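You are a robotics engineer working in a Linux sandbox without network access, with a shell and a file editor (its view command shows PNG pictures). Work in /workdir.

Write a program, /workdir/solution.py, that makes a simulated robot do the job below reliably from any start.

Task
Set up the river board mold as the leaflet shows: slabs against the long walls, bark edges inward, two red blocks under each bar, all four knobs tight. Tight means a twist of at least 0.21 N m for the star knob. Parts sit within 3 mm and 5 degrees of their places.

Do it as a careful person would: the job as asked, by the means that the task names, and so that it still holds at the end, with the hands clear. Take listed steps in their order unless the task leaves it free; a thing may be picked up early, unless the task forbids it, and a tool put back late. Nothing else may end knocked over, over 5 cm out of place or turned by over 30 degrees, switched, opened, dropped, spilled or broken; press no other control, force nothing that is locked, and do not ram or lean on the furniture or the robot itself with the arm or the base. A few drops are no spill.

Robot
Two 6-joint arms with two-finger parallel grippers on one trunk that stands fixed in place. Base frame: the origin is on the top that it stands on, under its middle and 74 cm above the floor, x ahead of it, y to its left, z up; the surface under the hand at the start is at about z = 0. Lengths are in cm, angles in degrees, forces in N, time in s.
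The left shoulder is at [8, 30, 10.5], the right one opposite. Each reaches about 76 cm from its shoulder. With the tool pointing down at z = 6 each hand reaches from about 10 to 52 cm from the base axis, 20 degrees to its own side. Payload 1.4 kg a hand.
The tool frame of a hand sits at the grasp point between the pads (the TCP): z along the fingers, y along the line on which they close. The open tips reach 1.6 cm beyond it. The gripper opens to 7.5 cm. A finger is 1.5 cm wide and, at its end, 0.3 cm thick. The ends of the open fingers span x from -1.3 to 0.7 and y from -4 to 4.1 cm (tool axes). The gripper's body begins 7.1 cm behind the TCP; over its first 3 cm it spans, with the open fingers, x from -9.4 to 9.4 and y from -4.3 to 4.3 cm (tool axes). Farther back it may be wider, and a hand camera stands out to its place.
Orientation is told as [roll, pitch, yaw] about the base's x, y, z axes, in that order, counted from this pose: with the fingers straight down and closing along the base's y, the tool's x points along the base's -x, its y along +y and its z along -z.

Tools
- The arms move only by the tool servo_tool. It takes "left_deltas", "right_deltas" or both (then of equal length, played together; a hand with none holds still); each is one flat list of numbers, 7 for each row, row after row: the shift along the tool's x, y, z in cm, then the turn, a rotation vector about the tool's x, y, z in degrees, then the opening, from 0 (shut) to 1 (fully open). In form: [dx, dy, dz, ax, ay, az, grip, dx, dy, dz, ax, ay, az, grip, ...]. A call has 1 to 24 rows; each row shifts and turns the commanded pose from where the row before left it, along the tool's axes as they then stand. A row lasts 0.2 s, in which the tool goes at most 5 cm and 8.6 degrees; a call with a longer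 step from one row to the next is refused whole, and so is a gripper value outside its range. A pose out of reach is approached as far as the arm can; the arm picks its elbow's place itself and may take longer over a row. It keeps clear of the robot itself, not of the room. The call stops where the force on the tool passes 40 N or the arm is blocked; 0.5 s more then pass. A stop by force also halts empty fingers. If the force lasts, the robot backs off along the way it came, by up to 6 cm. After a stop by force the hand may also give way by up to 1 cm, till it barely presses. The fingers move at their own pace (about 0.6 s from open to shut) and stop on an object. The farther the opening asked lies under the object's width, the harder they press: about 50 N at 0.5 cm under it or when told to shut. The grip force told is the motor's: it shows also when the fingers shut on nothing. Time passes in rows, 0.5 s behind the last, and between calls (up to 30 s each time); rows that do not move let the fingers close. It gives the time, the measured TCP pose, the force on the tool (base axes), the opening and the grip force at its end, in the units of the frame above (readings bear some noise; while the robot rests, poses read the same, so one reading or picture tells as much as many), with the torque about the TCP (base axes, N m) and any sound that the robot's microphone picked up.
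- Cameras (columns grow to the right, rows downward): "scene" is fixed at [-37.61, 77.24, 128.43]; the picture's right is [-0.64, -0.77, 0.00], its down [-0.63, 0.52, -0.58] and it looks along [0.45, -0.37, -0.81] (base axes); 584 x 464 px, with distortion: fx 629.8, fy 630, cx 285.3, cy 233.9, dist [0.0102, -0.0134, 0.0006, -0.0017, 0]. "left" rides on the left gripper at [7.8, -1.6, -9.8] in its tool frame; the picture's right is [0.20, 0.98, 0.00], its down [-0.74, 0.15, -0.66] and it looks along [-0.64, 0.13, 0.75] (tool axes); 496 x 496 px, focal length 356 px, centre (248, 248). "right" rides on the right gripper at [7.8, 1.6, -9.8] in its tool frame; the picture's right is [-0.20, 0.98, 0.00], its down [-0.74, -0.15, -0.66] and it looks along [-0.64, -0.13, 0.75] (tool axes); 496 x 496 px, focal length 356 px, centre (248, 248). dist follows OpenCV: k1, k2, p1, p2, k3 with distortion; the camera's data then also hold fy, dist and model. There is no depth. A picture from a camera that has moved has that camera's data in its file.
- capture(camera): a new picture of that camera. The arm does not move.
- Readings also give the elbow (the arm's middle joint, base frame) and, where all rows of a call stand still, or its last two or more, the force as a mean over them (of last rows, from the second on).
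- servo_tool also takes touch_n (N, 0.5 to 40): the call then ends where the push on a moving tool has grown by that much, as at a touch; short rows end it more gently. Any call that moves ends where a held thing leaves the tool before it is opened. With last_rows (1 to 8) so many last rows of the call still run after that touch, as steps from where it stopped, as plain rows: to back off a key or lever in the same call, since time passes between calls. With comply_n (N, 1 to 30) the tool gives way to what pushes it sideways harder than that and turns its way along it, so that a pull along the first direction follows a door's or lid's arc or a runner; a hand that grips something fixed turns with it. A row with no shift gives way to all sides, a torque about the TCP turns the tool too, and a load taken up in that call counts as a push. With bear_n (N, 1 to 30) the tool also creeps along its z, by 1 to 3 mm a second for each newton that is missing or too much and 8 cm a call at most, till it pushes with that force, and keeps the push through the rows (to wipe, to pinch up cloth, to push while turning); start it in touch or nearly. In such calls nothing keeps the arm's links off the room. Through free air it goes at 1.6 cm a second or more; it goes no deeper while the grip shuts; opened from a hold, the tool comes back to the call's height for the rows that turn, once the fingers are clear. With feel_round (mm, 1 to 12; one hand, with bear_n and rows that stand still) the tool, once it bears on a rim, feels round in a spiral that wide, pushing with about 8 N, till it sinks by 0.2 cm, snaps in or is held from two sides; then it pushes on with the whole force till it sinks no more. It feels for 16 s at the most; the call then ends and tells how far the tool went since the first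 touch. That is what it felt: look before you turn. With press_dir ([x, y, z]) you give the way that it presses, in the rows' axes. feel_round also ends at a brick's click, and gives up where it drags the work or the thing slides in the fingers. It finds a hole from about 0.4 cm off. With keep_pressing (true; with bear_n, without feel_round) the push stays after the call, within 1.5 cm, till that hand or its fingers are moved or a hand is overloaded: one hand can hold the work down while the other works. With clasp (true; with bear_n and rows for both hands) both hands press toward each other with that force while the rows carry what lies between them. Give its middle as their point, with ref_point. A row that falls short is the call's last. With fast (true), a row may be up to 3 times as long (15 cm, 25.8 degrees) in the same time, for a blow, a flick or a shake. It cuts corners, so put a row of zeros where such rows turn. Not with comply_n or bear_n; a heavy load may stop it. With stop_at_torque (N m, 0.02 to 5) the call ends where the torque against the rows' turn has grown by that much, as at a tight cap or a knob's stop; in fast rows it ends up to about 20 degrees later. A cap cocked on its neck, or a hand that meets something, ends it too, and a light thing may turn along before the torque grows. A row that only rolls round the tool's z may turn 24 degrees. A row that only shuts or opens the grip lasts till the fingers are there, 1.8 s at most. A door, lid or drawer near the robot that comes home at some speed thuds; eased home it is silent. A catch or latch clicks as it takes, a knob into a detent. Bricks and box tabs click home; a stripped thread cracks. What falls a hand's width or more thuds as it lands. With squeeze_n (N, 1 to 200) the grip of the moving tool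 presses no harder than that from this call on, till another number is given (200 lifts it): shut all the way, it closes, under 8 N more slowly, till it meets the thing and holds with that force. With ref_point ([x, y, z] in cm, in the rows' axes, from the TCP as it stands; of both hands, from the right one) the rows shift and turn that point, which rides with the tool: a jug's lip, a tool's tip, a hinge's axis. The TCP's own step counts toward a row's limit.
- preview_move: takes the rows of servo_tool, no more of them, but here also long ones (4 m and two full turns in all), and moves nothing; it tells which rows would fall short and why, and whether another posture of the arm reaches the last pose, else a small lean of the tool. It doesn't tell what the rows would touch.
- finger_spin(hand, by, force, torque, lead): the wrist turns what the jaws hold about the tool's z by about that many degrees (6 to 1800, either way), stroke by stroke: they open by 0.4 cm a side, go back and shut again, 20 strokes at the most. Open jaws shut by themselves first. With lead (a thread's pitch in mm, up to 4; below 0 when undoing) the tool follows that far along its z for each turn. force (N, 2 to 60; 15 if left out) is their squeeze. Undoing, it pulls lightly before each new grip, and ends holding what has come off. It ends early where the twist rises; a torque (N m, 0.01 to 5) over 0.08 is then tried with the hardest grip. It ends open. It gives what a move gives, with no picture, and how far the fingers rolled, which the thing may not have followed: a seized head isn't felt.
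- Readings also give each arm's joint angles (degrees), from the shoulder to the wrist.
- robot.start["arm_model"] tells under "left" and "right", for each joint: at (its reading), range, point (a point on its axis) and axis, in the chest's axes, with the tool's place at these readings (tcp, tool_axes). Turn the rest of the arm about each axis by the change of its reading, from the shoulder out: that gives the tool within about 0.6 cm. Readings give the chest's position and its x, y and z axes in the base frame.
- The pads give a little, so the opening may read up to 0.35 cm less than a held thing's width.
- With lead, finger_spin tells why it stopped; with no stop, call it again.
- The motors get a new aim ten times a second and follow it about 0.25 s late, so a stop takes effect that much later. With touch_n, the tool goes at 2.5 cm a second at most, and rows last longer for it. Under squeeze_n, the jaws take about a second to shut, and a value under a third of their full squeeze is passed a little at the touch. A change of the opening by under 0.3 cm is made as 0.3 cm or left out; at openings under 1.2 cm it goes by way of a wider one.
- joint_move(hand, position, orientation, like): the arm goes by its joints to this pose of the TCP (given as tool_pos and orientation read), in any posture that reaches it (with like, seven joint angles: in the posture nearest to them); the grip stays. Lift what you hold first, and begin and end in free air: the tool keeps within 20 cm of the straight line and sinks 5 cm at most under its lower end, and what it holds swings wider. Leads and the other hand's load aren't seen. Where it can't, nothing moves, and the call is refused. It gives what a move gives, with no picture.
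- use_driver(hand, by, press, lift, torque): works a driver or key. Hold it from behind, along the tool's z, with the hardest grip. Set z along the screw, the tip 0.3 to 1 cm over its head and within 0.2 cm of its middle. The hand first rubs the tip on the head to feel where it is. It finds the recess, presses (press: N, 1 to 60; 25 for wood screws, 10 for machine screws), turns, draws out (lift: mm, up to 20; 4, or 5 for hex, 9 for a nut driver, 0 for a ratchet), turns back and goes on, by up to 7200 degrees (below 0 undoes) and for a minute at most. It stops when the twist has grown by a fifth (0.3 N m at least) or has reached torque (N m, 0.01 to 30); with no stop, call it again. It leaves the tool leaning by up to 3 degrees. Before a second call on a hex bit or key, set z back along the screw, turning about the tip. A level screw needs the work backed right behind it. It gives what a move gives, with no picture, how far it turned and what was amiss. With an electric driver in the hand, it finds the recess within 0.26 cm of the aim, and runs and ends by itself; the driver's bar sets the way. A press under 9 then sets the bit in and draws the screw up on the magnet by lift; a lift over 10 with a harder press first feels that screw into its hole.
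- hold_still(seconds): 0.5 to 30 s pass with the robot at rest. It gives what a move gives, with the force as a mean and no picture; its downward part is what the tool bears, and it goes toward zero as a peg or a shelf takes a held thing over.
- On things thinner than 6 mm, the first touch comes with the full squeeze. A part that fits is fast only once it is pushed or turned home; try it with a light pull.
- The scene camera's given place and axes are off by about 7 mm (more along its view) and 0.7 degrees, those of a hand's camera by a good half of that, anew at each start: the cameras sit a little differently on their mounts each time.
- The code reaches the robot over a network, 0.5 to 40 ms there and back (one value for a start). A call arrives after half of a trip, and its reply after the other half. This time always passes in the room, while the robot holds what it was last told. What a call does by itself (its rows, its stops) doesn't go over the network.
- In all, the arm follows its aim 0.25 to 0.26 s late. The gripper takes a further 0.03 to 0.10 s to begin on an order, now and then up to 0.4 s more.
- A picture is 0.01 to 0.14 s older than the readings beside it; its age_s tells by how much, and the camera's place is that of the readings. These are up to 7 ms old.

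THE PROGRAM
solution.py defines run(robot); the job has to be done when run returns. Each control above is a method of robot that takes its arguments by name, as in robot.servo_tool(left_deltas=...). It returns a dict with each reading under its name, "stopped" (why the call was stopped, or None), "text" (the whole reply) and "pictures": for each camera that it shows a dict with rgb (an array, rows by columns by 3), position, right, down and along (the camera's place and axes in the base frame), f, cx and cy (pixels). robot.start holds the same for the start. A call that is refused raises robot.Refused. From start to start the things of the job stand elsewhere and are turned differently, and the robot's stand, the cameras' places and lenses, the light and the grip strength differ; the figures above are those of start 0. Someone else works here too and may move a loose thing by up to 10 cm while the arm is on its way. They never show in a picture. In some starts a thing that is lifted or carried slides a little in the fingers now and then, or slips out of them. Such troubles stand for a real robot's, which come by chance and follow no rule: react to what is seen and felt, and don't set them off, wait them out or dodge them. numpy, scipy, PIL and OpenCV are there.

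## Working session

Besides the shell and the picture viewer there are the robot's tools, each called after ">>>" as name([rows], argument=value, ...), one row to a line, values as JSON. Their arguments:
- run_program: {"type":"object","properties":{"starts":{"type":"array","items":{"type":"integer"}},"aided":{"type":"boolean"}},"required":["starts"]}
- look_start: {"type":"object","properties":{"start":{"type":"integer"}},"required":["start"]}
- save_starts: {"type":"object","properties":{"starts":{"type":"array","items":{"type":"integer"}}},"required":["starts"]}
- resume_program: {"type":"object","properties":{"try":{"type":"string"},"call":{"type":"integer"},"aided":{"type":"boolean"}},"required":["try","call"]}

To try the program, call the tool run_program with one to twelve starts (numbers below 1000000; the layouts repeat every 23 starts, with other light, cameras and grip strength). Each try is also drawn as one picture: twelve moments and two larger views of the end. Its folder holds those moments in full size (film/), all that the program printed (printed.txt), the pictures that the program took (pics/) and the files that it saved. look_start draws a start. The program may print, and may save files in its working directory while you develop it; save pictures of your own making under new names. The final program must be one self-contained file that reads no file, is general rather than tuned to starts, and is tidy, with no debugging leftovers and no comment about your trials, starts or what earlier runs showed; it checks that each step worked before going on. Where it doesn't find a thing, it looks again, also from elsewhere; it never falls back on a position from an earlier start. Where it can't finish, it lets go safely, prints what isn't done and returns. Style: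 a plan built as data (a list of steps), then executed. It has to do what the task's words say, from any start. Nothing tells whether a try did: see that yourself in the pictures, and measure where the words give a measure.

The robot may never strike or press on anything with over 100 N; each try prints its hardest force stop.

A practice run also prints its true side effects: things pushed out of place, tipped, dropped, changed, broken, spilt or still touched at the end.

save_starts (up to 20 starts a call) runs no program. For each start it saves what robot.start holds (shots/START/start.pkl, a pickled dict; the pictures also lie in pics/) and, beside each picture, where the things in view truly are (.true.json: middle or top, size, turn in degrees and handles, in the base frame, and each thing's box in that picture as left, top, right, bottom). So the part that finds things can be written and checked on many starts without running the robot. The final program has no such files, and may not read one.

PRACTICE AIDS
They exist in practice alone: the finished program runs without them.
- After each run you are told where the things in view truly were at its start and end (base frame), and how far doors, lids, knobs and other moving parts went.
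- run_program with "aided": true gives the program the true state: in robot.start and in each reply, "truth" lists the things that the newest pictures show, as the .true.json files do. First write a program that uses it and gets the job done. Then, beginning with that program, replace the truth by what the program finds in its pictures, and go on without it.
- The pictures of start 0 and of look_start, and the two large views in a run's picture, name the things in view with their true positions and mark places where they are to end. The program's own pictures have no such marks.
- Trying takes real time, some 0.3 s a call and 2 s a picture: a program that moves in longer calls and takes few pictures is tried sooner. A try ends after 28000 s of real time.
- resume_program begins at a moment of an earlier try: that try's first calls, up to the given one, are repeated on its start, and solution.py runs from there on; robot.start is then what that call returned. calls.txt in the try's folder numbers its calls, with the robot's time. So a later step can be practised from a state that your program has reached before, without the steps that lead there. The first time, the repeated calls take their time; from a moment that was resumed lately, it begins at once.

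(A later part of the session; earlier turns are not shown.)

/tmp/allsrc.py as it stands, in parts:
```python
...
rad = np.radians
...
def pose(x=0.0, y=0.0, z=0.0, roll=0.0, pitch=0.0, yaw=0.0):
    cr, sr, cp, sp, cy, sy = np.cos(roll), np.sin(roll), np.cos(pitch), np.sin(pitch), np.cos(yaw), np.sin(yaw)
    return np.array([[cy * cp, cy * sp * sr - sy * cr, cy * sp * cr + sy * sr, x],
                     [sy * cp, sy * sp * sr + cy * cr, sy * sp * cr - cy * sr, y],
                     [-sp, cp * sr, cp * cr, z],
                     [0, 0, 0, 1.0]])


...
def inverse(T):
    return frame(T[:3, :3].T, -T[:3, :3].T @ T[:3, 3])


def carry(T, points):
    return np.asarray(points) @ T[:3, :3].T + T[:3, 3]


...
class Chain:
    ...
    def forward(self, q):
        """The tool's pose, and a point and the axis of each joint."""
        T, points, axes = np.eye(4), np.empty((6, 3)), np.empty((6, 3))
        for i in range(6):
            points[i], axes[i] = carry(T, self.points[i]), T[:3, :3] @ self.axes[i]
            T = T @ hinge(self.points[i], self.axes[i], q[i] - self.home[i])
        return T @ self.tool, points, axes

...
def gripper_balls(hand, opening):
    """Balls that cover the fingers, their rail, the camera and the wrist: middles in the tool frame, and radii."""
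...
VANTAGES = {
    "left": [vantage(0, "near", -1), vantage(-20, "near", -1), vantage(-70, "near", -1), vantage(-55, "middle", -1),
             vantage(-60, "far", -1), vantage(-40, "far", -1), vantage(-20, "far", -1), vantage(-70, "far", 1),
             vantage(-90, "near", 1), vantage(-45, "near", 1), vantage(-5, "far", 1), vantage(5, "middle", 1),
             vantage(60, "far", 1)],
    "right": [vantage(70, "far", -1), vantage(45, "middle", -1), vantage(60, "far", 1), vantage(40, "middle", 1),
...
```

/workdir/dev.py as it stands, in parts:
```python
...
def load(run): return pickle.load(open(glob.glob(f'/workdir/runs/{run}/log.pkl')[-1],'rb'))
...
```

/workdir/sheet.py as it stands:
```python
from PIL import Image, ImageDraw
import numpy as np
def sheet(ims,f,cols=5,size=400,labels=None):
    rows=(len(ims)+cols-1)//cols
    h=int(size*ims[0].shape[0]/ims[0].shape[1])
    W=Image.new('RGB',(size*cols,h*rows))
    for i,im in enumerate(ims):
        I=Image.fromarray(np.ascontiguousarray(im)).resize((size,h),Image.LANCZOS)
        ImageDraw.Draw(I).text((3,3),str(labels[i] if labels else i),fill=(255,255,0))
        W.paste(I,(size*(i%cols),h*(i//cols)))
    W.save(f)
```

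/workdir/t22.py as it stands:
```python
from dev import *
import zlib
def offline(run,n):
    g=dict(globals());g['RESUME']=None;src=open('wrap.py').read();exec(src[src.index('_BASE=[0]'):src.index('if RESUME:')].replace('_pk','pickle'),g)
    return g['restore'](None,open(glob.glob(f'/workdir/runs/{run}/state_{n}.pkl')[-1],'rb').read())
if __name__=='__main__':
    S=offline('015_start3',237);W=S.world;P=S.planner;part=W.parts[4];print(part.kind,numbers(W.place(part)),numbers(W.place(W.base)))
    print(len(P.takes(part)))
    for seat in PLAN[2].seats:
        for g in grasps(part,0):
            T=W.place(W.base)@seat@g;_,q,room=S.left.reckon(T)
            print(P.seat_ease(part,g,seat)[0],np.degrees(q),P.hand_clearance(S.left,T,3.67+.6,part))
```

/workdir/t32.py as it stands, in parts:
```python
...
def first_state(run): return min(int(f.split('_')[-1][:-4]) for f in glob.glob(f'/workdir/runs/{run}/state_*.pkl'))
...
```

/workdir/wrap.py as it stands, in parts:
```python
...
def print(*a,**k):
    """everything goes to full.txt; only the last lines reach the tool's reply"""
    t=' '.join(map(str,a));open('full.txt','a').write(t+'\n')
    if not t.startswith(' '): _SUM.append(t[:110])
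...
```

>>> run_program(starts=[69,70,71,72,73,74,75,76,100,78,79,80], aided=true)

```text
start 69: the program ran to its end; ended at 1726 s after 1083 calls; force stops 0; side effects: none; picture: runs/035_start69/film.png
truly, at the start (base frame, cm): mold base middle [34.3, 31.3, 3.8], turned -9.0 degrees; long white wall middle [40.1, 49.8, 1.5], turned -1.0 degrees; yellow end wall middle [12.4, 55.2, 1.5], turned -136.0 degrees; clamp bar middle [40.6, 63.4, 0.5], turned -98.0 degrees; long white wall middle [38.4, 56.7, 1.5], turned 0.0 degrees; yellow end wall middle [41.0, 72.5, 1.5], turned -83.0 degrees; clamp bar middle [37.0, -4.3, 0.5], turned 91.0 degrees; dark walnut slab middle [42.8, 12.7, 0.9], turned -178.0 degrees; pale maple slab middle [34.6, 2.2, 0.9], turned -179.0 degrees; red block middle [11.8, 1.2, 0.6], turned -50.0 degrees; red block middle [19.7, -2.1, 0.6], turned 27.0 degrees; red block middle [37.9, -14.1, 0.6], turned -108.0 degrees; red block middle [49.2, -5.6, 0.6], turned -107.0 degrees; star knob middle [24.9, 76.4, 1.0], turned 14.0 degrees; star knob middle [25.9, 71.1, 1.0], turned 168.0 degrees; star knob middle [24.4, -15.7, 1.0], turned -61.0 degrees
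truly, at the end (base frame, cm): mold base middle [34.3, 31.3, 3.8], turned -9.0 degrees; long white wall middle [35.4, 38.2, 3.7], turned -8.0 degrees; yellow end wall middle [22.9, 33.1, 3.7], turned 172.0 degrees; clamp bar middle [28.5, 32.1, 5.7], turned -9.0 degrees; long white wall middle [33.3, 24.3, 3.7], turned 171.0 degrees; yellow end wall middle [45.8, 29.6, 3.7], turned -8.0 degrees; clamp bar middle [40.3, 30.3, 5.7], turned 171.0 degrees; dark walnut slab middle [34.9, 34.8, 3.1], turned -8.0 degrees; pale maple slab middle [33.7, 27.7, 3.1], turned 171.0 degrees; red block middle [39.6, 26.5, 4.6], turned 90.0 degrees; red block middle [27.9, 28.4, 4.6], turned 108.0 degrees; red block middle [29.1, 36.0, 4.6], turned -114.0 degrees; red block middle [41.0, 34.2, 4.6], turned -26.0 degrees; star knob middle [27.3, 25.3, 7.1], turned -98.0 degrees; star knob middle [41.3, 37.3, 7.1], turned 180.0 degrees; star knob middle [29.5, 39.1, 7.1], turned -142.0 degrees
survey 17 [-0.23  0.37  0.18  0.19 -1.51  8.05] | Trouble with the block: the block is off its place | Trouble with the block: the block is off its place | The mold is set up. | calls 1084 pics 155 real 3086 robot 2973

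start 70: the program ran to its end; ended at 1624 s after 969 calls; force stops 0; side effects: none; picture: runs/035_start70/film.png
truly, at the start (base frame, cm): mold base middle [31.7, 29.6, 3.8], turned -86.0 degrees; long white wall middle [31.4, 50.7, 1.5], turned -1.0 degrees; yellow end wall middle [32.6, 72.9, 1.5], turned -81.0 degrees; clamp bar middle [35.3, 61.8, 0.5], turned -86.0 degrees; long white wall middle [37.7, 56.3, 1.5], turned 5.0 degrees; yellow end wall middle [39.5, 66.8, 1.5], turned -82.0 degrees; clamp bar middle [37.7, -3.7, 0.5], turned -88.0 degrees; dark walnut slab middle [31.9, 9.4, 0.9], turned -180.0 degrees; pale maple slab middle [35.0, 2.6, 0.9], turned 180.0 degrees; red block middle [20.9, -6.3, 0.6], turned 102.0 degrees; red block middle [28.5, -14.6, 0.6], turned -113.0 degrees; red block middle [49.5, 3.7, 0.6], turned 85.0 degrees; red block middle [43.2, -15.1, 0.6], turned -48.0 degrees; star knob middle [23.0, 72.8, 1.0], turned -83.0 degrees; star knob middle [40.4, 80.3, 1.0], turned 66.0 degrees; star knob middle [11.8, -17.8, 1.0], turned -79.0 degrees
truly, at the end (base frame, cm): mold base middle [31.6, 29.6, 3.8], turned -85.0 degrees; long white wall middle [38.7, 30.2, 3.7], turned -85.0 degrees; yellow end wall middle [32.7, 18.1, 3.7], turned -85.0 degrees; clamp bar middle [32.2, 23.6, 5.7], turned -86.0 degrees; long white wall middle [24.6, 29.0, 3.7], turned 95.0 degrees; yellow end wall middle [30.8, 41.1, 3.7], turned -85.0 degrees; clamp bar middle [31.1, 35.6, 5.7], turned -85.0 degrees; dark walnut slab middle [35.3, 29.8, 3.1], turned -85.0 degrees; pale maple slab middle [28.0, 29.3, 3.1], turned 95.0 degrees; red block middle [27.4, 35.3, 4.6], turned 106.0 degrees; red block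 middle [35.0, 35.8, 4.6], turned 120.0 degrees; star knob middle [25.1, 23.0, 7.1], turned -52.0 degrees; star knob middle [39.1, 24.2, 7.1], turned -46.0 degrees; star knob middle [38.1, 36.1, 7.1], turned -23.0 degrees; yellow paint jar middle [28.0, -32.0, 5.1], turned -112.0 degrees; green paint jar middle [43.0, -30.0, 5.1], turned -96.0 degrees
survey 17 [-0.44 -0.38  0.03  0.04 -1.11 -0.33] | The mold is set up. | calls 970 pics 135 real 2912 robot 2811

start 71: the program ran to its end; ended at 1573 s after 937 calls; force stops 0; side effects: none; picture: runs/035_start71/film.png
truly, at the start (base frame, cm): mold base middle [28.5, 32.9, 3.8], turned 1.0 degrees; long white wall middle [32.1, 49.8, 1.5], turned 10.0 degrees; yellow end wall middle [21.3, 74.2, 1.5], turned 74.0 degrees; clamp bar middle [28.6, 63.6, 0.5], turned -96.0 degrees; long white wall middle [38.9, 57.5, 1.5], turned -3.0 degrees; yellow end wall middle [40.6, 68.5, 1.5], turned -88.0 degrees; clamp bar middle [40.1, -4.6, 0.5], turned -99.0 degrees; dark walnut slab middle [35.4, 16.1, 0.9], turned -176.0 degrees; pale maple slab middle [23.4, 3.2, 0.9], turned 2.0 degrees; red block middle [21.5, -5.3, 0.6], turned -102.0 degrees; red block middle [14.1, -8.4, 0.6], turned 38.0 degrees; red block middle [40.5, -13.0, 0.6], turned -112.0 degrees; red block middle [44.9, -11.3, 0.6], turned 176.0 degrees; star knob middle [24.5, 81.7, 1.0], turned 168.0 degrees; star knob middle [31.3, 77.2, 1.0], turned 39.0 degrees; star knob middle [19.8, -15.7, 1.0], turned 147.0 degrees
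truly, at the end (base frame, cm): mold base middle [28.5, 32.9, 3.8], turned 2.0 degrees; long white wall middle [28.3, 40.0, 3.7], turned 2.0 degrees; yellow end wall middle [40.1, 33.2, 3.7], turned 2.0 degrees; clamp bar middle [22.6, 32.7, 5.7], turned -178.0 degrees; long white wall middle [28.8, 25.9, 3.7], turned -178.0 degrees; yellow end wall middle [17.0, 32.7, 3.7], turned 2.0 degrees; clamp bar middle [34.6, 33.1, 5.7], turned -179.0 degrees; dark walnut slab middle [28.7, 29.3, 3.1], turned -178.0 degrees; pale maple slab middle [28.5, 36.6, 3.1], turned 2.0 degrees; red block middle [34.5, 37.0, 4.6], turned 170.0 degrees; red block middle [22.4, 36.8, 4.6], turned 11.0 degrees; star knob middle [34.3, 40.1, 7.1], turned -139.0 degrees; star knob middle [34.7, 26.1, 7.1], turned 71.0 degrees; star knob middle [22.3, 39.8, 7.1], turned -131.0 degrees; star knob middle [22.7, 25.8, 7.1], turned -59.0 degrees; yellow paint jar middle [28.0, -32.0, 5.1], turned -112.0 degrees
survey 17 [-0.62  0.36  0.61  1.48 -0.23 -1.83] | The mold is set up. | calls 938 pics 132 real 2936 robot 2821

start 72: the program ran to its end; ended at 1568 s after 957 calls; force stops 0; side effects: none; picture: runs/035_start72/film.png
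truly, at the start (base frame, cm): mold base middle [29.0, 34.6, 3.8], turned -175.0 degrees; long white wall middle [33.6, 50.4, 1.5], turned 2.0 degrees; yellow end wall middle [16.6, 65.8, 1.5], turned 84.0 degrees; clamp bar middle [39.3, 63.1, 0.5], turned -96.0 degrees; long white wall middle [30.3, 56.4, 1.5], turned 1.0 degrees; yellow end wall middle [36.9, 69.3, 1.5], turned -99.0 degrees; clamp bar middle [38.4, -2.7, 0.5], turned -88.0 degrees; dark walnut slab middle [42.7, 11.3, 0.9], turned -1.0 degrees; pale maple slab middle [38.5, 3.1, 0.9], turned -177.0 degrees; red block middle [18.5, -6.9, 0.6], turned 156.0 degrees; red block middle [15.0, 0.2, 0.6], turned 121.0 degrees; red block middle [38.2, -13.4, 0.6], turned -56.0 degrees; red block middle [44.7, -15.0, 0.6], turned -164.0 degrees; star knob middle [8.2, 74.3, 1.0], turned 150.0 degrees; star knob middle [21.2, 74.4, 1.0], turned 62.0 degrees; star knob middle [6.4, -8.8, 1.0], turned 159.0 degrees
truly, at the end (base frame, cm): mold base middle [29.0, 34.6, 3.8], turned -175.0 degrees; long white wall middle [28.3, 41.7, 3.7], turned 5.0 degrees; yellow end wall middle [40.5, 35.7, 3.7], turned 6.0 degrees; clamp bar middle [35.1, 35.1, 5.7], turned 5.0 degrees; long white wall middle [29.7, 27.6, 3.7], turned -175.0 degrees; yellow end wall middle [17.6, 33.6, 3.7], turned -175.0 degrees; clamp bar middle [23.0, 34.1, 5.7], turned 5.0 degrees; dark walnut slab middle [28.7, 38.3, 3.1], turned 5.0 degrees; pale maple slab middle [29.3, 31.0, 3.1], turned -175.0 degrees; red block middle [22.6, 38.0, 4.6], turned 71.0 degrees; star knob middle [23.7, 27.1, 7.1], turned -171.0 degrees; star knob middle [35.6, 28.2, 7.1], turned 79.0 degrees; star knob middle [22.4, 41.1, 7.1], turned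 -123.0 degrees; star knob middle [34.3, 42.2, 7.1], turned -132.0 degrees; yellow paint jar middle [28.0, -32.0, 5.1], turned -112.0 degrees; green paint jar middle [43.0, -30.0, 5.1], turned -96.0 degrees
survey 17 [-0.68 -0.03  0.24  1.62 -1.38 -0.9 ] | Trouble with the block: the block is off its place | The mold is set up. | calls 958 pics 140 real 2904 robot 2792

start 73: the program ran to its end; ended at 1704 s after 1021 calls; force stops 0; side effects: none; picture: runs/035_start73/film.png
truly, at the start (base frame, cm): mold base middle [32.5, 30.9, 3.8], turned -94.0 degrees; long white wall middle [38.0, 51.0, 1.5], turned -3.0 degrees; yellow end wall middle [12.0, 60.8, 1.5], turned -165.0 degrees; long white wall middle [36.0, 56.7, 1.5], turned -3.0 degrees; yellow end wall middle [45.5, 74.4, 1.5], turned 156.0 degrees; clamp bar middle [39.1, -4.3, 0.5], turned -88.0 degrees; dark walnut slab middle [38.3, 10.7, 0.9], turned 179.0 degrees; pale maple slab middle [44.3, 2.9, 0.9], turned -3.0 degrees; red block middle [25.9, -1.6, 0.6], turned -117.0 degrees; red block middle [26.8, -13.9, 0.6], turned -79.0 degrees; red block middle [32.1, -13.0, 0.6], turned -64.0 degrees; red block middle [42.7, -11.7, 0.6], turned -31.0 degrees; star knob middle [32.1, 78.7, 1.0], turned -167.0 degrees; star knob middle [26.2, 82.9, 1.0], turned -138.0 degrees; star knob middle [19.4, -20.9, 1.0], turned 154.0 degrees; star knob middle [39.9, -21.0, 1.0], turned 7.0 degrees
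truly, at the end (base frame, cm): mold base middle [32.5, 31.0, 3.8], turned -94.0 degrees; long white wall middle [25.4, 31.5, 3.7], turned 86.0 degrees; yellow end wall middle [31.6, 19.4, 3.7], turned 86.0 degrees; clamp bar middle [33.0, 36.9, 5.7], turned -94.0 degrees; long white wall middle [39.5, 30.4, 3.7], turned -94.0 degrees; yellow end wall middle [33.5, 42.5, 3.7], turned 85.0 degrees; clamp bar middle [32.0, 25.0, 5.7], turned -94.0 degrees; dark walnut slab middle [36.1, 30.6, 3.1], turned -94.0 degrees; pale maple slab middle [28.9, 31.3, 3.1], turned 86.0 degrees; red block middle [28.1, 25.3, 4.6], turned -121.0 degrees; red block middle [29.0, 37.2, 4.6], turned 67.0 degrees; red block middle [35.9, 24.7, 4.6], turned -98.0 degrees; star knob middle [26.0, 37.5, 7.1], turned -79.0 degrees; star knob middle [39.0, 24.4, 7.1], turned -101.0 degrees; star knob middle [39.9, 36.4, 7.1], turned -152.0 degrees; star knob middle [25.1, 25.5, 7.1], turned -52.0 degrees
survey 17 [ 0.12 -0.48  0.71  3.75  2.5   0.44] | MISSED end wall 4.09 | MISSED block 5.28 | MISSED block 5.28 | The mold is set up. | calls 1022 pics 141 real 2997 robot 2870

start 74: the program ran to its end; ended at 1910 s after 1227 calls; force stops 0; side effects: none; picture: runs/035_start74/film.png
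truly, at the start (base frame, cm): mold base middle [33.3, 30.9, 3.8], turned -88.0 degrees; long white wall middle [22.1, 49.8, 1.5], turned 3.0 degrees; yellow end wall middle [24.3, 69.4, 1.5], turned -85.0 degrees; clamp bar middle [32.1, 64.1, 0.5], turned -81.0 degrees; long white wall middle [33.9, 57.1, 1.5], turned -5.0 degrees; yellow end wall middle [43.7, 78.0, 1.5], turned 10.0 degrees; clamp bar middle [39.7, -6.4, 0.5], turned -90.0 degrees; dark walnut slab middle [33.1, 8.9, 0.9], turned -173.0 degrees; pale maple slab middle [29.1, 1.0, 0.9], turned -176.0 degrees; red block middle [14.0, -10.6, 0.6], turned -78.0 degrees; red block middle [28.7, -13.1, 0.6], turned 52.0 degrees; red block middle [33.3, -15.5, 0.6], turned 13.0 degrees; red block middle [39.8, -19.2, 0.6], turned -4.0 degrees; star knob middle [23.4, 81.5, 1.0], turned 48.0 degrees; star knob middle [30.8, 75.5, 1.0], turned 0.0 degrees; star knob middle [7.6, -10.9, 1.0], turned -120.0 degrees
truly, at the end (base frame, cm): mold base middle [33.3, 30.9, 3.8], turned -88.0 degrees; long white wall middle [40.4, 31.2, 3.7], turned -88.0 degrees; yellow end wall middle [33.8, 19.4, 3.7], turned -88.0 degrees; clamp bar middle [33.6, 25.0, 5.7], turned -88.0 degrees; long white wall middle [26.3, 30.7, 3.7], turned 92.0 degrees; yellow end wall middle [32.9, 42.4, 3.7], turned -88.0 degrees; clamp bar middle [33.2, 36.9, 5.7], turned -88.0 degrees; dark walnut slab middle [37.0, 30.9, 3.1], turned -88.0 degrees; pale maple slab middle [29.7, 30.9, 3.1], turned 92.0 degrees; red block middle [29.1, 36.8, 4.6], turned -76.0 degrees; red block middle [37.1, 37.1, 4.6], turned 106.0 degrees; star knob middle [26.1, 36.7, 7.1], turned 98.0 degrees; star knob middle [40.1, 37.2, 7.1], turned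 45.0 degrees; star knob middle [40.5, 25.2, 7.1], turned -151.0 degrees; yellow paint jar middle [28.0, -32.0, 5.1], turned -112.0 degrees; leaflet middle [63.5, 32.5, 13.3], turned -96.0 degrees
survey 17 [ 0.24 -0.35  0.09  0.89  2.17  2.19] | Trouble with the long wall: the long wall does not go in | Trouble with the block: the block is off its place | Trouble with the block: the block is off its place | The mold is set up. | calls 1228 pics 175 real 3391 robot 3274

start 75: the program ran to its end; ended at 1643 s after 992 calls; force stops 0; side effects: none; picture: runs/035_start75/film.png
truly, at the start (base frame, cm): mold base middle [28.8, 30.8, 3.8], turned 179.0 degrees; long white wall middle [36.5, 51.0, 1.5], turned -1.0 degrees; yellow end wall middle [17.5, 64.9, 1.5], turned -67.0 degrees; clamp bar middle [36.9, 63.0, 0.5], turned 79.0 degrees; long white wall middle [35.0, 56.5, 1.5], turned 0.0 degrees; yellow end wall middle [43.5, 73.6, 1.5], turned -84.0 degrees; clamp bar middle [35.0, -5.4, 0.5], turned -90.0 degrees; dark walnut slab middle [31.5, 11.4, 0.9], turned 169.0 degrees; pale maple slab middle [38.6, 2.5, 0.9], turned 174.0 degrees; red block middle [10.4, -11.2, 0.6], turned 24.0 degrees; red block middle [33.0, -14.6, 0.6], turned -88.0 degrees; red block middle [23.6, -0.8, 0.6], turned -168.0 degrees; red block middle [52.5, -5.3, 0.6], turned -71.0 degrees; star knob middle [27.3, 80.7, 1.0], turned 170.0 degrees; star knob middle [32.4, 69.4, 1.0], turned 162.0 degrees; star knob middle [20.4, -9.2, 1.0], turned -7.0 degrees
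truly, at the end (base frame, cm): mold base middle [28.8, 30.8, 3.8], turned 180.0 degrees; long white wall middle [28.9, 37.9, 3.7], turned 0.0 degrees; yellow end wall middle [40.2, 30.7, 3.7], turned 0.0 degrees; clamp bar middle [34.8, 30.8, 5.7], turned 0.0 degrees; long white wall middle [28.7, 23.7, 3.7], turned 180.0 degrees; yellow end wall middle [17.3, 30.8, 3.7], turned -1.0 degrees; clamp bar middle [22.8, 30.9, 5.7], turned -1.0 degrees; dark walnut slab middle [28.7, 27.1, 3.1], turned 180.0 degrees; pale maple slab middle [28.9, 34.4, 3.1], turned 0.0 degrees; red block middle [34.9, 34.8, 4.6], turned 143.0 degrees; red block middle [34.7, 26.7, 4.6], turned -178.0 degrees; red block middle [22.8, 27.0, 4.6], turned 11.0 degrees; red block middle [22.9, 34.6, 4.6], turned -160.0 degrees; star knob middle [22.7, 23.8, 7.1], turned -179.0 degrees; star knob middle [22.8, 37.8, 7.1], turned 100.0 degrees; star knob middle [34.8, 37.8, 7.1], turned 42.0 degrees
survey 17 [-0.58 -0.14  0.39  0.92  1.65 -1.17] | Trouble with the maple slab: the left arm was stopped: stopped in row 2 (left hand): the held thing left the t | Trouble with the block: the block is off its place | The mold is set up. | calls 993 pics 145 real 2936 robot 2816

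start 76: the program ran to its end; ended at 1509 s after 916 calls; force stops 0; side effects: none; picture: runs/035_start76/film.png
truly, at the start (base frame, cm): mold base middle [31.4, 33.5, 3.8], turned -15.0 degrees; long white wall middle [32.8, 51.6, 1.5], turned 3.0 degrees; yellow end wall middle [28.3, 69.9, 1.5], turned -91.0 degrees; clamp bar middle [33.1, 62.6, 0.5], turned -89.0 degrees; long white wall middle [33.2, 56.8, 1.5], turned 0.0 degrees; yellow end wall middle [42.9, 73.7, 1.5], turned -111.0 degrees; clamp bar middle [35.0, -4.6, 0.5], turned -92.0 degrees; dark walnut slab middle [38.2, 12.3, 0.9], turned 158.0 degrees; pale maple slab middle [43.5, 1.5, 0.9], turned -5.0 degrees; red block middle [28.2, 1.6, 0.6], turned 49.0 degrees; red block middle [30.3, -15.4, 0.6], turned -51.0 degrees; red block middle [36.9, -10.0, 0.6], turned -77.0 degrees; red block middle [37.9, -15.7, 0.6], turned -33.0 degrees; star knob middle [28.0, 74.7, 1.0], turned -27.0 degrees; star knob middle [18.6, 74.5, 1.0], turned -156.0 degrees; star knob middle [11.1, -11.1, 1.0], turned -162.0 degrees
truly, at the end (base frame, cm): mold base middle [31.4, 33.5, 3.8], turned -15.0 degrees; long white wall middle [33.2, 40.3, 3.7], turned -15.0 degrees; yellow end wall middle [42.5, 30.6, 3.7], turned -15.0 degrees; clamp bar middle [37.2, 31.9, 5.7], turned -15.0 degrees; long white wall middle [29.5, 26.7, 3.7], turned 165.0 degrees; yellow end wall middle [20.2, 36.4, 3.7], turned 165.0 degrees; clamp bar middle [25.6, 35.0, 5.7], turned -16.0 degrees; dark walnut slab middle [30.5, 30.0, 3.1], turned 165.0 degrees; pale maple slab middle [32.3, 37.0, 3.1], turned -15.0 degrees; red block middle [36.1, 28.2, 4.6], turned -61.0 degrees; red block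 middle [38.2, 35.7, 4.6], turned 43.0 degrees; star knob middle [27.4, 41.8, 7.1], turned 108.0 degrees; star knob middle [39.0, 38.7, 7.1], turned 103.0 degrees; star knob middle [35.4, 25.2, 7.1], turned -99.0 degrees; star knob middle [23.8, 28.3, 7.1], turned 136.0 degrees; yellow paint jar middle [28.0, -32.0, 5.1], turned -112.0 degrees
survey 17 [ 1.05 -0.22 -0.26 -1.83  2.18  2.49] | The mold is set up. | calls 917 pics 134 real 2824 robot 2733

start 100: the program ran to its end; ended at 1810 s after 1119 calls; force stops 0; side effects: none; picture: runs/035_start100/film.png
truly, at the start (base frame, cm): mold base middle [24.2, 26.9, 3.8], turned -87.0 degrees; long white wall middle [27.5, 46.3, 1.5], turned 2.0 degrees; yellow end wall middle [8.8, 57.3, 1.5], turned -59.0 degrees; clamp bar middle [34.8, 58.6, 0.5], turned -98.0 degrees; long white wall middle [31.6, 53.0, 1.5], turned -1.0 degrees; yellow end wall middle [37.9, 64.0, 1.5], turned -95.0 degrees; clamp bar middle [32.2, -9.2, 0.5], turned -94.0 degrees; dark walnut slab middle [30.6, 6.4, 0.9], turned -179.0 degrees; pale maple slab middle [34.3, -2.3, 0.9], turned 173.0 degrees; red block middle [10.7, 0.0, 0.6], turned 49.0 degrees; red block middle [14.9, -13.0, 0.6], turned -117.0 degrees; red block middle [23.8, -14.2, 0.6], turned -89.0 degrees; red block middle [30.0, -15.2, 0.6], turned 93.0 degrees; star knob middle [18.1, 64.6, 1.0], turned 163.0 degrees; star knob middle [32.7, 73.7, 1.0], turned 98.0 degrees; star knob middle [5.1, -9.3, 1.0], turned -62.0 degrees
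truly, at the end (base frame, cm): mold base middle [24.1, 26.9, 3.8], turned -87.0 degrees; long white wall middle [31.2, 27.3, 3.7], turned -87.0 degrees; yellow end wall middle [23.6, 38.5, 3.7], turned -87.0 degrees; clamp bar middle [24.4, 21.0, 5.7], turned -87.0 degrees; long white wall middle [17.0, 26.6, 3.7], turned 93.0 degrees; yellow end wall middle [24.8, 15.4, 3.7], turned -88.0 degrees; clamp bar middle [23.9, 32.9, 5.7], turned -87.0 degrees; dark walnut slab middle [27.8, 27.1, 3.1], turned -87.0 degrees; pale maple slab middle [20.5, 26.8, 3.1], turned 93.0 degrees; red block middle [20.4, 20.7, 4.6], turned 171.0 degrees; red block middle [27.6, 33.0, 4.6], turned -54.0 degrees; red block middle [28.2, 21.1, 4.6], turned 64.0 degrees; red block middle [19.9, 32.6, 4.6], turned -54.0 degrees; star knob middle [17.4, 20.6, 7.1], turned -152.0 degrees; star knob middle [16.8, 32.6, 7.1], turned -132.0 degrees; star knob middle [31.4, 21.3, 7.1], turned -138.0 degrees
survey 17 [ 0.08 -0.31  0.31  1.77  0.86 -0.26] | Trouble with the maple slab: the maple slab has caught on an end wall | The mold is set up. | calls 1120 pics 141 real 3389 robot 3276

start 78: the program ran to its end; ended at 1759 s after 1065 calls; force stops 0; side effects: none; picture: runs/035_start78/film.png
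truly, at the start (base frame, cm): mold base middle [28.4, 28.2, 3.8], turned 179.0 degrees; long white wall middle [39.8, 44.5, 1.5], turned -4.0 degrees; yellow end wall middle [27.8, 73.0, 1.5], turned 52.0 degrees; clamp bar middle [22.8, 61.0, 0.5], turned -90.0 degrees; long white wall middle [32.3, 52.7, 1.5], turned -3.0 degrees; yellow end wall middle [41.0, 68.6, 1.5], turned -24.0 degrees; clamp bar middle [33.2, -3.5, 0.5], turned -87.0 degrees; dark walnut slab middle [35.1, 12.4, 0.9], turned 175.0 degrees; pale maple slab middle [31.6, 2.7, 0.9], turned 177.0 degrees; red block middle [16.6, -7.2, 0.6], turned 161.0 degrees; red block middle [35.6, -11.3, 0.6], turned -80.0 degrees; red block middle [45.9, -0.8, 0.6], turned 118.0 degrees; red block middle [43.9, -17.4, 0.6], turned 62.0 degrees; star knob middle [11.3, 74.2, 1.0], turned -29.0 degrees; star knob middle [20.2, 83.9, 1.0], turned 135.0 degrees; star knob middle [31.2, -18.2, 1.0], turned -102.0 degrees
truly, at the end (base frame, cm): mold base middle [28.4, 28.2, 3.8], turned 179.0 degrees; long white wall middle [28.3, 21.1, 3.7], turned 179.0 degrees; yellow end wall middle [40.0, 28.0, 3.7], turned -1.0 degrees; clamp bar middle [22.5, 28.3, 5.7], turned 179.0 degrees; long white wall middle [28.5, 35.3, 3.7], turned -1.0 degrees; yellow end wall middle [16.9, 28.3, 3.7], turned 180.0 degrees; clamp bar middle [34.4, 28.1, 5.7], turned 179.0 degrees; dark walnut slab middle [28.4, 24.6, 3.1], turned 179.0 degrees; pale maple slab middle [28.5, 31.9, 3.1], turned -1.0 degrees; red block middle [22.5, 32.1, 4.6], turned -112.0 degrees; red block middle [34.5, 32.0, 4.6], turned -32.0 degrees; star knob middle [22.5, 35.3, 7.1], turned 40.0 degrees; star knob middle [22.3, 21.3, 7.1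], turned -177.0 degrees; star knob middle [34.5, 35.1, 7.1], turned 171.0 degrees; star knob middle [34.3, 21.1, 7.1], turned 4.0 degrees; yellow paint jar middle [28.0, -32.0, 5.1], turned -112.0 degrees
survey 17 [-0.05 -0.08 -0.02  0.09 -1.96 -0.96] | Trouble with the maple slab: the left arm was stopped: stopped in row 5 (left hand): the held thing left the t | Trouble with the block: the block is off its place | SLID bar [-0.03  0.03 -1.59  0.05  0.01  0.01] | Trouble with the bar: the left arm was stopped: stopped in row 1 (left hand): the held thing left the tool; th | Trouble with the knob: the knob does not show in the fingers | The mold is set up. | calls 1066 pics 156 real 3134 robot 3041

start 79: the program ran to its end; ended at 1606 s after 991 calls; force stops 0; side effects: none; picture: runs/035_start79/film.png
truly, at the start (base frame, cm): mold base middle [32.5, 29.2, 3.8], turned -162.0 degrees; long white wall middle [33.3, 50.1, 1.5], turned 0.0 degrees; yellow end wall middle [12.6, 65.8, 1.5], turned -36.0 degrees; clamp bar middle [32.4, 63.5, 0.5], turned -89.0 degrees; long white wall middle [32.1, 57.3, 1.5], turned 4.0 degrees; yellow end wall middle [37.0, 71.8, 1.5], turned -63.0 degrees; clamp bar middle [43.3, -3.5, 0.5], turned -91.0 degrees; dark walnut slab middle [36.5, 9.2, 0.9], turned 180.0 degrees; pale maple slab middle [35.1, 2.5, 0.9], turned -179.0 degrees; red block middle [19.5, -1.0, 0.6], turned 142.0 degrees; red block middle [25.6, -6.6, 0.6], turned -114.0 degrees; red block middle [37.4, -11.5, 0.6], turned 102.0 degrees; red block middle [47.1, -9.9, 0.6], turned -108.0 degrees; star knob middle [21.3, 73.2, 1.0], turned -96.0 degrees; star knob middle [14.4, 77.7, 1.0], turned 118.0 degrees; star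 knob middle [22.5, -17.2, 1.0], turned 156.0 degrees
truly, at the end (base frame, cm): mold base middle [32.5, 29.2, 3.8], turned -162.0 degrees; long white wall middle [30.3, 36.0, 3.7], turned 18.0 degrees; yellow end wall middle [43.6, 32.6, 3.7], turned -162.0 degrees; clamp bar middle [38.2, 31.0, 5.7], turned -162.0 degrees; long white wall middle [34.7, 22.5, 3.7], turned -162.0 degrees; yellow end wall middle [21.6, 25.6, 3.7], turned -162.0 degrees; clamp bar middle [26.8, 27.3, 5.7], turned -163.0 degrees; dark walnut slab middle [33.6, 25.7, 3.1], turned -162.0 degrees; pale maple slab middle [31.5, 32.7, 3.1], turned 18.0 degrees; red block middle [25.6, 31.1, 4.6], turned 70.0 degrees; red block middle [37.1, 34.8, 4.6], turned 174.0 degrees; red block middle [27.9, 23.8, 4.6], turned -30.0 degrees; star knob middle [40.4, 24.4, 7.1], turned -158.0 degrees; star knob middle [36.1, 37.7, 7.1], turned -139.0 degrees; star knob middle [24.7, 34.1, 7.1], turned 34.0 degrees; star knob middle [28.9, 20.7, 7.1], turned -13.0 degrees
survey 17 [ 0.38 -0.28  0.15  2.12  0.51  0.63] | The mold is set up. | calls 992 pics 143 real 2932 robot 2828

start 80: the program ran to its end; ended at 1679 s after 1062 calls; force stops 0; side effects: none; picture: runs/035_start80/film.png
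truly, at the start (base frame, cm): mold base middle [32.5, 29.3, 3.8], turned -92.0 degrees; long white wall middle [19.7, 50.7, 1.5], turned 174.0 degrees; yellow end wall middle [4.1, 69.4, 1.5], turned -72.0 degrees; clamp bar middle [33.2, 64.6, 0.5], turned -90.0 degrees; long white wall middle [23.4, 56.7, 1.5], turned -2.0 degrees; yellow end wall middle [37.8, 77.0, 1.5], turned -134.0 degrees; clamp bar middle [30.8, -4.0, 0.5], turned -84.0 degrees; dark walnut slab middle [30.0, 9.8, 0.9], turned -180.0 degrees; pale maple slab middle [29.5, 3.4, 0.9], turned 178.0 degrees; red block middle [18.6, -3.5, 0.6], turned -92.0 degrees; red block middle [24.0, -11.1, 0.6], turned 123.0 degrees; red block middle [36.5, -18.7, 0.6], turned 76.0 degrees; star knob middle [16.8, 75.5, 1.0], turned -165.0 degrees; star knob middle [28.8, 78.3, 1.0], turned 178.0 degrees; star knob middle [8.6, -6.0, 1.0], turned 55.0 degrees; star knob middle [18.7, -16.5, 1.0], turned 35.0 degrees
truly, at the end (base frame, cm): mold base middle [32.5, 29.3, 3.8], turned -92.0 degrees; long white wall middle [39.6, 29.1, 3.7], turned -92.0 degrees; yellow end wall middle [33.0, 40.9, 3.7], turned -92.0 degrees; clamp bar middle [32.3, 23.3, 5.7], turned -92.0 degrees; long white wall middle [25.4, 29.5, 3.7], turned 88.0 degrees; yellow end wall middle [32.2, 17.8, 3.7], turned -92.0 degrees; clamp bar middle [32.6, 35.3, 5.7], turned -92.0 degrees; dark walnut slab middle [36.2, 29.1, 3.1], turned -92.0 degrees; pale maple slab middle [28.9, 29.5, 3.1], turned 88.0 degrees; red block middle [28.5, 23.4, 4.6], turned -93.0 degrees; red block middle [28.7, 35.3, 4.6], turned 122.0 degrees; red block middle [36.3, 23.2, 4.6], turned -38.0 degrees; star knob middle [39.3, 23.1, 7.1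], turned -103.0 degrees; star knob middle [25.3, 23.5, 7.1], turned -177.0 degrees; star knob middle [25.7, 35.5, 7.1], turned 97.0 degrees; star knob middle [39.7, 35.1, 7.1], turned 93.0 degrees
survey 17 [-0.73 -0.23  0.45  2.85  1.84  0.81] | Trouble with the maple slab: the maple slab has caught on an end wall | Trouble with the block: the block is off its place | The mold is set up. | calls 1063 pics 153 real 3118 robot 3016
```

```bash
cd /workdir && python3 t50.py '035_*' | cut -c1-250; python3 t62.py '035_*' | head -4; cat > t63.py <<'E'
from t22 import *
from t32 import first_state
for run in sorted(g[5:] for g in glob.glob('runs/035_*')):
    L=load(run);lf=None
    for n,k,r in L[:60]:
        T=r.get('truth') if isinstance(r,dict) else None
        T=(T['things'] if isinstance(T,dict) else T) or []
        for t in T:
            if t['name']=='leaflet': lf=t
    print(run,lf and {k:v for k,v in lf.items() if k not in('name','box')})
S=offline(run,first_state(run));a=S.left
for q in VANTAGES['left']:
    p,r=gripper_balls('left',7.5);c=carry(a.chain.forward(q)[0],p);i=np.argmax(c[:,0]+r)
    print(np.degrees(q[[0,5]]),a.chain.forward(q)[0][:3,3],'foremost',c[i],r[i],'lowest %.1f'%(c[:,2]-r).min())
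E
python3 t63.py | cut -c1-220
```

```text
035_start100 block 1.1 1.4 0.9 0.8 | slab 0.7 1.1 | wall 1.2 1.6 | wall 1.1 1.3 | bar 0.8 1.0
035_start69 block 1.3 1.5 0.4 1.8 | slab 0.6 0.7 | wall 0.5 1.5 | wall 1.1 0.3 | bar 1.8 1.1
035_start70 block 1.6 0.9 1.2 0.6 | slab 0.2 1.4 | wall 1.1 2.0 | wall 0.6 1.3 | bar 0.3 1.3
035_start71 block 1.2 2.2 0.4 1.4 | slab 0.7 1.6 | wall 2.1 1.5 | wall 0.5 1.1 | bar 1.0 1.0
035_start72 block 0.4 1.2 1.1 0.6 | slab 1.2 0.5 | wall 0.5 1.1 | wall 1.4 0.4 | bar 1.5 0.8
035_start73 block 0.6 0.9 0.9 0.8 | slab 0.5 1.5 | wall 2.0 1.6 | wall 1.2 1.1 | bar 1.2 0.8
035_start74 block 0.9 1.7 1.7 0.6 | slab 1.6 1.9 | wall 1.0 0.1 | wall 1.1 1.1 | bar 1.6 1.0
035_start75 block 1.4 2.8 1.4 1.5 | slab 1.3 1.6 | wall 2.2 0.9 | wall 1.9 1.9 | bar 0.5 1.5
035_start76 block 0.9 0.7 0.7 0.5 | slab 0.7 0.7 | wall 2.1 1.7 | wall 0.6 0.9 | bar 1.1 0.2
035_start78 block 0.3 0.8 1.2 0.8 | slab 1.0 0.7 | wall 1.1 1.3 | wall 1.1 1.1 | bar 0.2 1.0
035_start79 block 0.9 1.0 0.0 1.4 | slab 1.1 0.7 | wall 1.6 1.4 | wall 1.5 0.9 | bar 0.2 0.9
035_start80 block 1.2 1.1 0.6 0.6 | slab 1.1 1.5 | wall 2.2 0.0 | wall 1.0 1.0 | bar 0.6 0.4
block 104 measured r pct [0.85 1.27 1.74 1.99] >1.6 0.14423076923076922 >2 0.057692307692307696 |x| pct [0.54 0.79 1.17 1.7 ]
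  meas-true rms [0.52 0.45] mean [-0.01  0.19] max [1.31 1.08] true mean [ 0.14 -0.21]
slab 74 measured r pct [ 1.43 12.83 13.58 13.84] >1.6 0.4864864864864865 >2 0.43243243243243246 |x| pct [0.57 1.11 1.64 1.77]
  meas-true rms [0.48 0.77] mean [-0.26  0.3 ] max [1.2  2.71] true mean [ 0.57 -4.01]
035_start100 None
035_start69 None
035_start70 None
035_start71 None
035_start72 None
035_start73 None
035_start74 None
035_start75 None
035_start76 None
035_start78 None
035_start79 None
035_start80 None
[   0. -104.] [27.09 40.21 27.37] foremost [31.41 40.43 27.56] 0.0 lowest 24.6
[ -20. -104.] [22.33 46.81 27.37] foremost [28.82 36.14 30.72] 0.0 lowest 24.6
[ -70. -104.] [ 3.63 53.33 27.37] foremost [15.97 51.44 30.72] 0.0 lowest 24.6
[ -55. -104.] [14.12 59.39 28.03] foremost [25.65 54.51 31.24] 0.0 lowest 25.4
[ -60. -104.] [15.52 69.25 30.48] foremost [27.65 65.48 32.94] 0.0 lowest 27.6
[ -40. -104.] [28.37 63.62 30.48] foremost [38.47 55.94 32.94] 0.0 lowest 27.6
[ -20. -104.] [38.52 53.94 30.48] foremost [45.38 43.26 32.94] 0.0 lowest 27.6
[-70. 104.] [29.91 62.54 30.48] foremost [31.13 59.6  43.41] 2.3 lowest 27.6
[-90. 104.] [16.18 51.11 27.37] foremost [19.43 49.31 40.16] 2.3 lowest 24.5
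[-45. 104.] [28.12 37.73 27.37] foremost [29.14 34.16 40.16] 2.3 lowest 24.5
[ -5. 104.] [45.58 22.08 30.48] foremost [49.9  22.09 30.84] 0.0 lowest 27.6
[  5. 104.] [33.72 17.36 28.02] foremost [38.01 16.76 27.99] 0.0 lowest 25.4
[ 60. 104.] [15.53 -9.23 30.48] foremost [27.66 -5.46 32.94] 0.0 lowest 27.6
```

```bash
cd /workdir && grep -E "INSPECT (block|.*slab)|laid|^Trouble| push" runs/035_start75/full.txt | cut -c1-170; python3 t52.py '035_*' 2>&1 | tail -15 | cut -c1-200; grep -c "way " runs/035_*/full.txt | tr '\n' ' '; grep -h "tight path" runs/035_*/full.txt | tr '\n' ' '
```

```text
  laid [0.35 0.46 0.86] ('true', array([ 0.62, -0.49,  1.  ]))
 INSPECT walnut slab [  0.72 -13.3    0.11] [ 0.72 14.16  0.11] ('true', array([  1.62, -13.97,  -0.  ]))
  push [ 0.05 -0.36  1.58] [-1.8  3.3 -0.1]
 INSPECT walnut slab [-0.22  0.73  0.03] [0.22 1.15 0.04] ('true', array([ 0.37,  0.01, -0.  ]))
Trouble with the maple slab: the left arm was stopped: stopped in row 2 (left hand): the held thing left the tool; the commanded pose is now the measured one
  laid [ 0.61 -0.03  0.71] ('true', array([ 1.6 ,  0.53, -0.  ]))
 INSPECT maple slab [  0.57 -12.94   0.03] [ 0.57 12.95  0.03] ('true', array([  0.58, -11.99,  -0.  ]))
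  push [-0.05 -0.4   1.58] [-1.6 -3.1  0.6]
 INSPECT maple slab [0.92 0.48 0.06] [0.92 0.53 0.07] ('true', array([ 0.35,  1.01, -0.  ]))
  laid [-0.05  0.2   1.15] ('true', array([-0.65, -0.96,  1.2 ]))
 INSPECT block [-0.23 -0.59  0.14] [0.23 0.59 0.14] ('true', array([-0.65, -0.96,  0.2 ]))
  laid [-0.35  0.24  1.66] ('true', array([-1.25, -0.08,  1.2 ]))
 INSPECT block [ 1.63 -0.38  0.1 ] [1.63 0.38 0.1 ] ('true', array([ 0.99, -0.17,  0.2 ]))
  laid [0.18 0.66 1.38] ('true', array([-0.05,  0.69,  0.2 ]))
 INSPECT block [1.28 0.09 0.2 ] [1.28 0.09 0.2 ] ('true', array([0.95, 0.71, 0.2 ]))
  laid [ 0.73 -0.16  0.93] ('true', array([ 1.05, -0.67,  1.2 ]))
 INSPECT block [0.74 0.42 0.12] [0.74 0.42 0.12] ('true', array([1.04, 0.33, 0.2 ]))
 INSPECT walnut slab [0.12 0.8  0.2 ] [0.12 0.94 0.28] ('true', array([ 0.37,  0.01, -0.  ]))
 INSPECT maple slab [0.49 0.69 0.23] [0.49 0.75 0.26] ('true', array([ 0.35,  1.01, -0.  ]))
 INSPECT block [-0.17 -0.8   0.3 ] [0.17 0.8  0.3 ] ('true', array([-0.65, -0.96,  0.2 ]))
 INSPECT block [1.1  0.33 0.1 ] [1.1  0.33 0.1 ] ('true', array([1.04, 0.33, 0.2 ]))
 INSPECT block [ 1.67 -0.1   0.3 ] [1.67 0.1  0.3 ] ('true', array([0.95, 0.71, 0.2 ]))
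 INSPECT block [ 1.87 -0.73  0.17] [1.87 0.73 0.17] ('true', array([ 0.99, -0.17,  0.2 ]))
Trouble with the block: the block is off its place
  laid [-0.12 -0.38  1.67] ('true', array([ 1.64, -1.28,  1.2 ]))
 INSPECT block [ 0.65 -1.08  0.12] [0.65 1.08 0.12] ('true', array([ 1.64, -1.28,  0.2 ]))
035_start100 
035_start69 
035_start70 
035_start71 
035_start72 
035_start73 
035_start74 s(0,3) [0.6 1. ]->[3.6 0.9] @562..563 tool[-6.  4.  6.] op5.6; s(0,3) [3.6 0.9]->[1.6 1. ] @644..645 tool[13.  0.  5.] op0.0
035_start75 b(-6,3) [-0.4  1.5]->[1.3 2.5] @697..698 tool[ 6. -7.  9.] op2.8
035_start76 
035_start78 
035_start79 
035_start80 
runs/035_start100/full.txt:1 runs/035_start69/full.txt:1 runs/035_start70/full.txt:0 runs/035_start71/full.txt:0 runs/035_start72/full.txt:0 runs/035_start73/full.txt:0 runs/035_start74/full.txt:0 runs/035_start75/full.txt:0 runs/035_start76/full.txt:0 runs/035_start78/full.txt:0 runs/035_start79/full.txt:0 runs/035_start80/full.txt:0   tight path 19.11   tight path 2.16   tight path 0.63   tight path 0.30   tight path 1.53   tight path 0.84   tight path 1.33   tight path 0.13   tight path 0.14   tight path 1.24 
```

```bash
cd /workdir && grep -l "tight path 19" runs/035_*/full.txt; grep -B6 -A6 "tight path 19" runs/035_*/full.txt | cut -d/ -f3- | cut -c9-150; echo ---; grep -B9 "^MISSED" runs/035_start73/full.txt | cut -c1-130; echo ---; grep -B16 "caught on" runs/035_start80/full.txt | cut -c1-130;  echo ---; grep -B16 "caught on" runs/035_start100/full.txt | cut -c1-130
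```

```text
runs/035_start100/full.txt
-  twist 118 [ 0.27 -0.27 22.58] [-1.2 -0.3 -0.5] 2.9 None
-   settle [ 0.57 -0.35 -0.53] [ 0.    0.22 -0.57]
-  twist 32 [-0.44  0.19 22.38] [ 2.4 -0.6  0.9] 2.84 stopped in row 6 (left hand): the torque grew by the amount asked; the commanded pose is
-  twist 0 [-0.64  0.39 22.39] [0.  0.9 0.4] 2.81 stopped in row 3 (left hand): the torque grew by the amount asked; the commanded pose is now
- TIGHT 2175
- == checkpoint 637  t=934
:  tight path 19.11
-    [pic 121]
-   follow knob 0.78 0.5
- pick knob left [ 3.93 -9.35  0.5 ] moved 0.19 0.3
-   settle [ 0.07 -0.65  2.47] [-0.5  -0.15 -0.38]
-   settle [-0.03  0.15  0.37] [-0.04  0.03  0.04]
-   settle [-0.63  1.33  0.69] [-0.17 -0.03  0.07]
---
   settle [ -2.14  -5.48 -10.87] [-1.22  1.28 -0.01]
   settle [-4.04 -1.48 -6.87] [-0.79  0.74  0.27]
   settle [-0.64 -3.08 -6.07] [-0.61  0.67 -0.13]
   settle [-4.8  -1.58 -9.87] [-1.18  0.97  0.21]
   settle [ 1.9  -1.08 -3.07] [-0.05  0.04 -0.17]
   settle [-1.    1.42 -3.27] [-0.11  0.16  0.19]
   settle [-0.   -2.58 -4.67] [-0.41  0.47 -0.1 ]
   settle [-0.6   1.92  3.53] [ 0.26 -0.26  0.12]
   settle [-0.5  -2.48 -9.77] [-0.5  0.5 -0.1]
MISSED end wall 4.09
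--
 pick block left [ 41.47 -11.61  -0.01] moved 0.30 0.2
   settle [ 0.15 -1.43  4.12] [-0.58 -0.58 -0.15]
   settle [-0.85 -1.03  1.22] [-0.05 -0.09 -0.15]
   settle [-1.6   0.47 -4.14] [ 0.51  0.51 -0.08]
   settle [-1.7   0.47 -3.94] [ 0.51  0.51 -0.08]
   settle [-1.7   0.77 -4.14] [ 0.38  0.33 -0.04]
   settle [-1.3   0.87 -2.34] [ 0.2   0.24 -0.14]
   settle [-2.1  -0.43 -2.24] [ 0.29  0.08 -0.05]
   settle [ 2.1  -0.83  6.06] [-0.59 -0.4   0.05]
MISSED block 5.28
--
   settle [-1.24  3.5  -4.54] [0.52 0.53 0.01]
   settle [-2.74  0.8  -1.64] [ 0.37  0.27 -0.09]
   settle [-0.34  1.8  -2.64] [0.42 0.36 0.01]
   settle [-1.51 -0.36 -2.91] [ 0.47  0.44 -0.08]
   settle [-0.51  1.14 -3.61] [0.42 0.36 0.02]
   settle [-0.51  0.14 -2.91] [ 0.14  0.06 -0.02]
   settle [-1.51  1.04 -3.01] [ 0.24  0.23 -0.02]
   settle [-1.91  0.74 -3.61] [ 0.37  0.27 -0.08]
   settle [ 1.19 -1.16  8.19] [-0.69 -0.5   0.06]
MISSED block 5.28
---
   settle [-0.73  0.14 -2.  ] [-0.1   0.53  0.01]
   settle [-0.13 -0.36 -0.  ] [-0.13 -0.07 -0.  ]
    [pic 62]
   follow maple slab 0.98 0.075
   held [   0.27    0.28   -2.      0.05   -0.34 -179.01] 3.59
   follow base 0.94 0.03
  align [ 0.71  0.12 -0.84] [0.71 0.41 1.06]
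   settle [ 0.37 -1.35  0.68] [-0.09 -0.23 -0.18]
   settle [-0.74 -0.27  0.23] [-0.11 -0.08 -0.28]
   settle [ 0.32 -0.22  0.98] [-0.13 -0.49  0.42]
    [pic 63]
   follow maple slab 0.88 0.075
   follow maple slab 0.97 0.3
   held [   0.44    0.16   -2.42    0.53    2.21 -179.86] 3.59
   follow base 0.94 0.03
  between [2.22 0.85 5.95]
Trouble with the maple slab: the maple slab has caught on an end wall
---
   settle [ 0.07  0.26 -0.21] [ 0.01 -0.17 -0.05]
    [pic 63]
   follow maple slab 0.91 0.075
   held [   0.24    0.34   -1.92    0.03   -0.28 -179.78] 3.6
   follow base 0.95 0.03
  align [ 0.36 -0.57 -0.5 ] [0.36 0.71 0.62]
   settle [ 0.6  -0.64  1.78] [-0.19 -0.21  0.  ]
   settle [0.2  0.36 0.38] [ 0.01 -0.1  -0.09]
   settle [-0.58 -0.28  0.22] [-0.06  0.05  0.01]
   settle [0.16 0.1  0.64] [-0.24 -0.46  0.2 ]
    [pic 64]
   follow maple slab 0.87 0.075
   follow maple slab 0.95 0.3
   held [   0.51    0.28   -2.33    0.49    1.32 -180.43] 3.6
   follow base 0.93 0.03
  between [2.82 1.25 5.5 ]
Trouble with the maple slab: the maple slab has caught on an end wall
```

```bash
cd /workdir && cat > t64.py <<'E'
from dev import *
NAMES={'maple':'pale maple slab','walnut':'dark walnut slab','block':'red block','long':'long white wall','end':'yellow end wall','bar':'clamp bar','knob':'star knob'}
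run,a,b,kind=sys.argv[1],int(sys.argv[2]),int(sys.argv[3]),sys.argv[4]
L=load(run);B=None
for i,(n,k,r) in enumerate(L[:b+1]):
    if not isinstance(r,dict): continue
    T=r.get('truth');T=(T['things'] if isinstance(T,dict) else T) or []
    for t in T:
        if t['name']=='mold base': B=pose(*t['centre'][:2],0,yaw=rad(t['yaw']))
    if i<a or 'left_tool_pos' not in r: continue
    c=[t for t in T if t['name']==NAMES[kind]];tp=np.array(r['left_tool_pos'])
    if not c: continue
    t=min(c,key=lambda t:np.linalg.norm(np.array(t['centre'])-tp))
    print(i,n[:5],'tool',carry(inverse(B),tp),'part',carry(inverse(B),t['centre']),'ft',t['foot_top_z'],t.get('tilt'),'F',r['left_ft_force'],r['left_grip_width'])
E
grep -n "checkpoint" runs/035_start80/full.txt | grep trouble; grep -n "checkpoint" runs/035_start100/full.txt | grep trouble
```

```text
361: == checkpoint 286 trouble t=394
551: == checkpoint 422 trouble t=546
355: == checkpoint 268 trouble t=384
```

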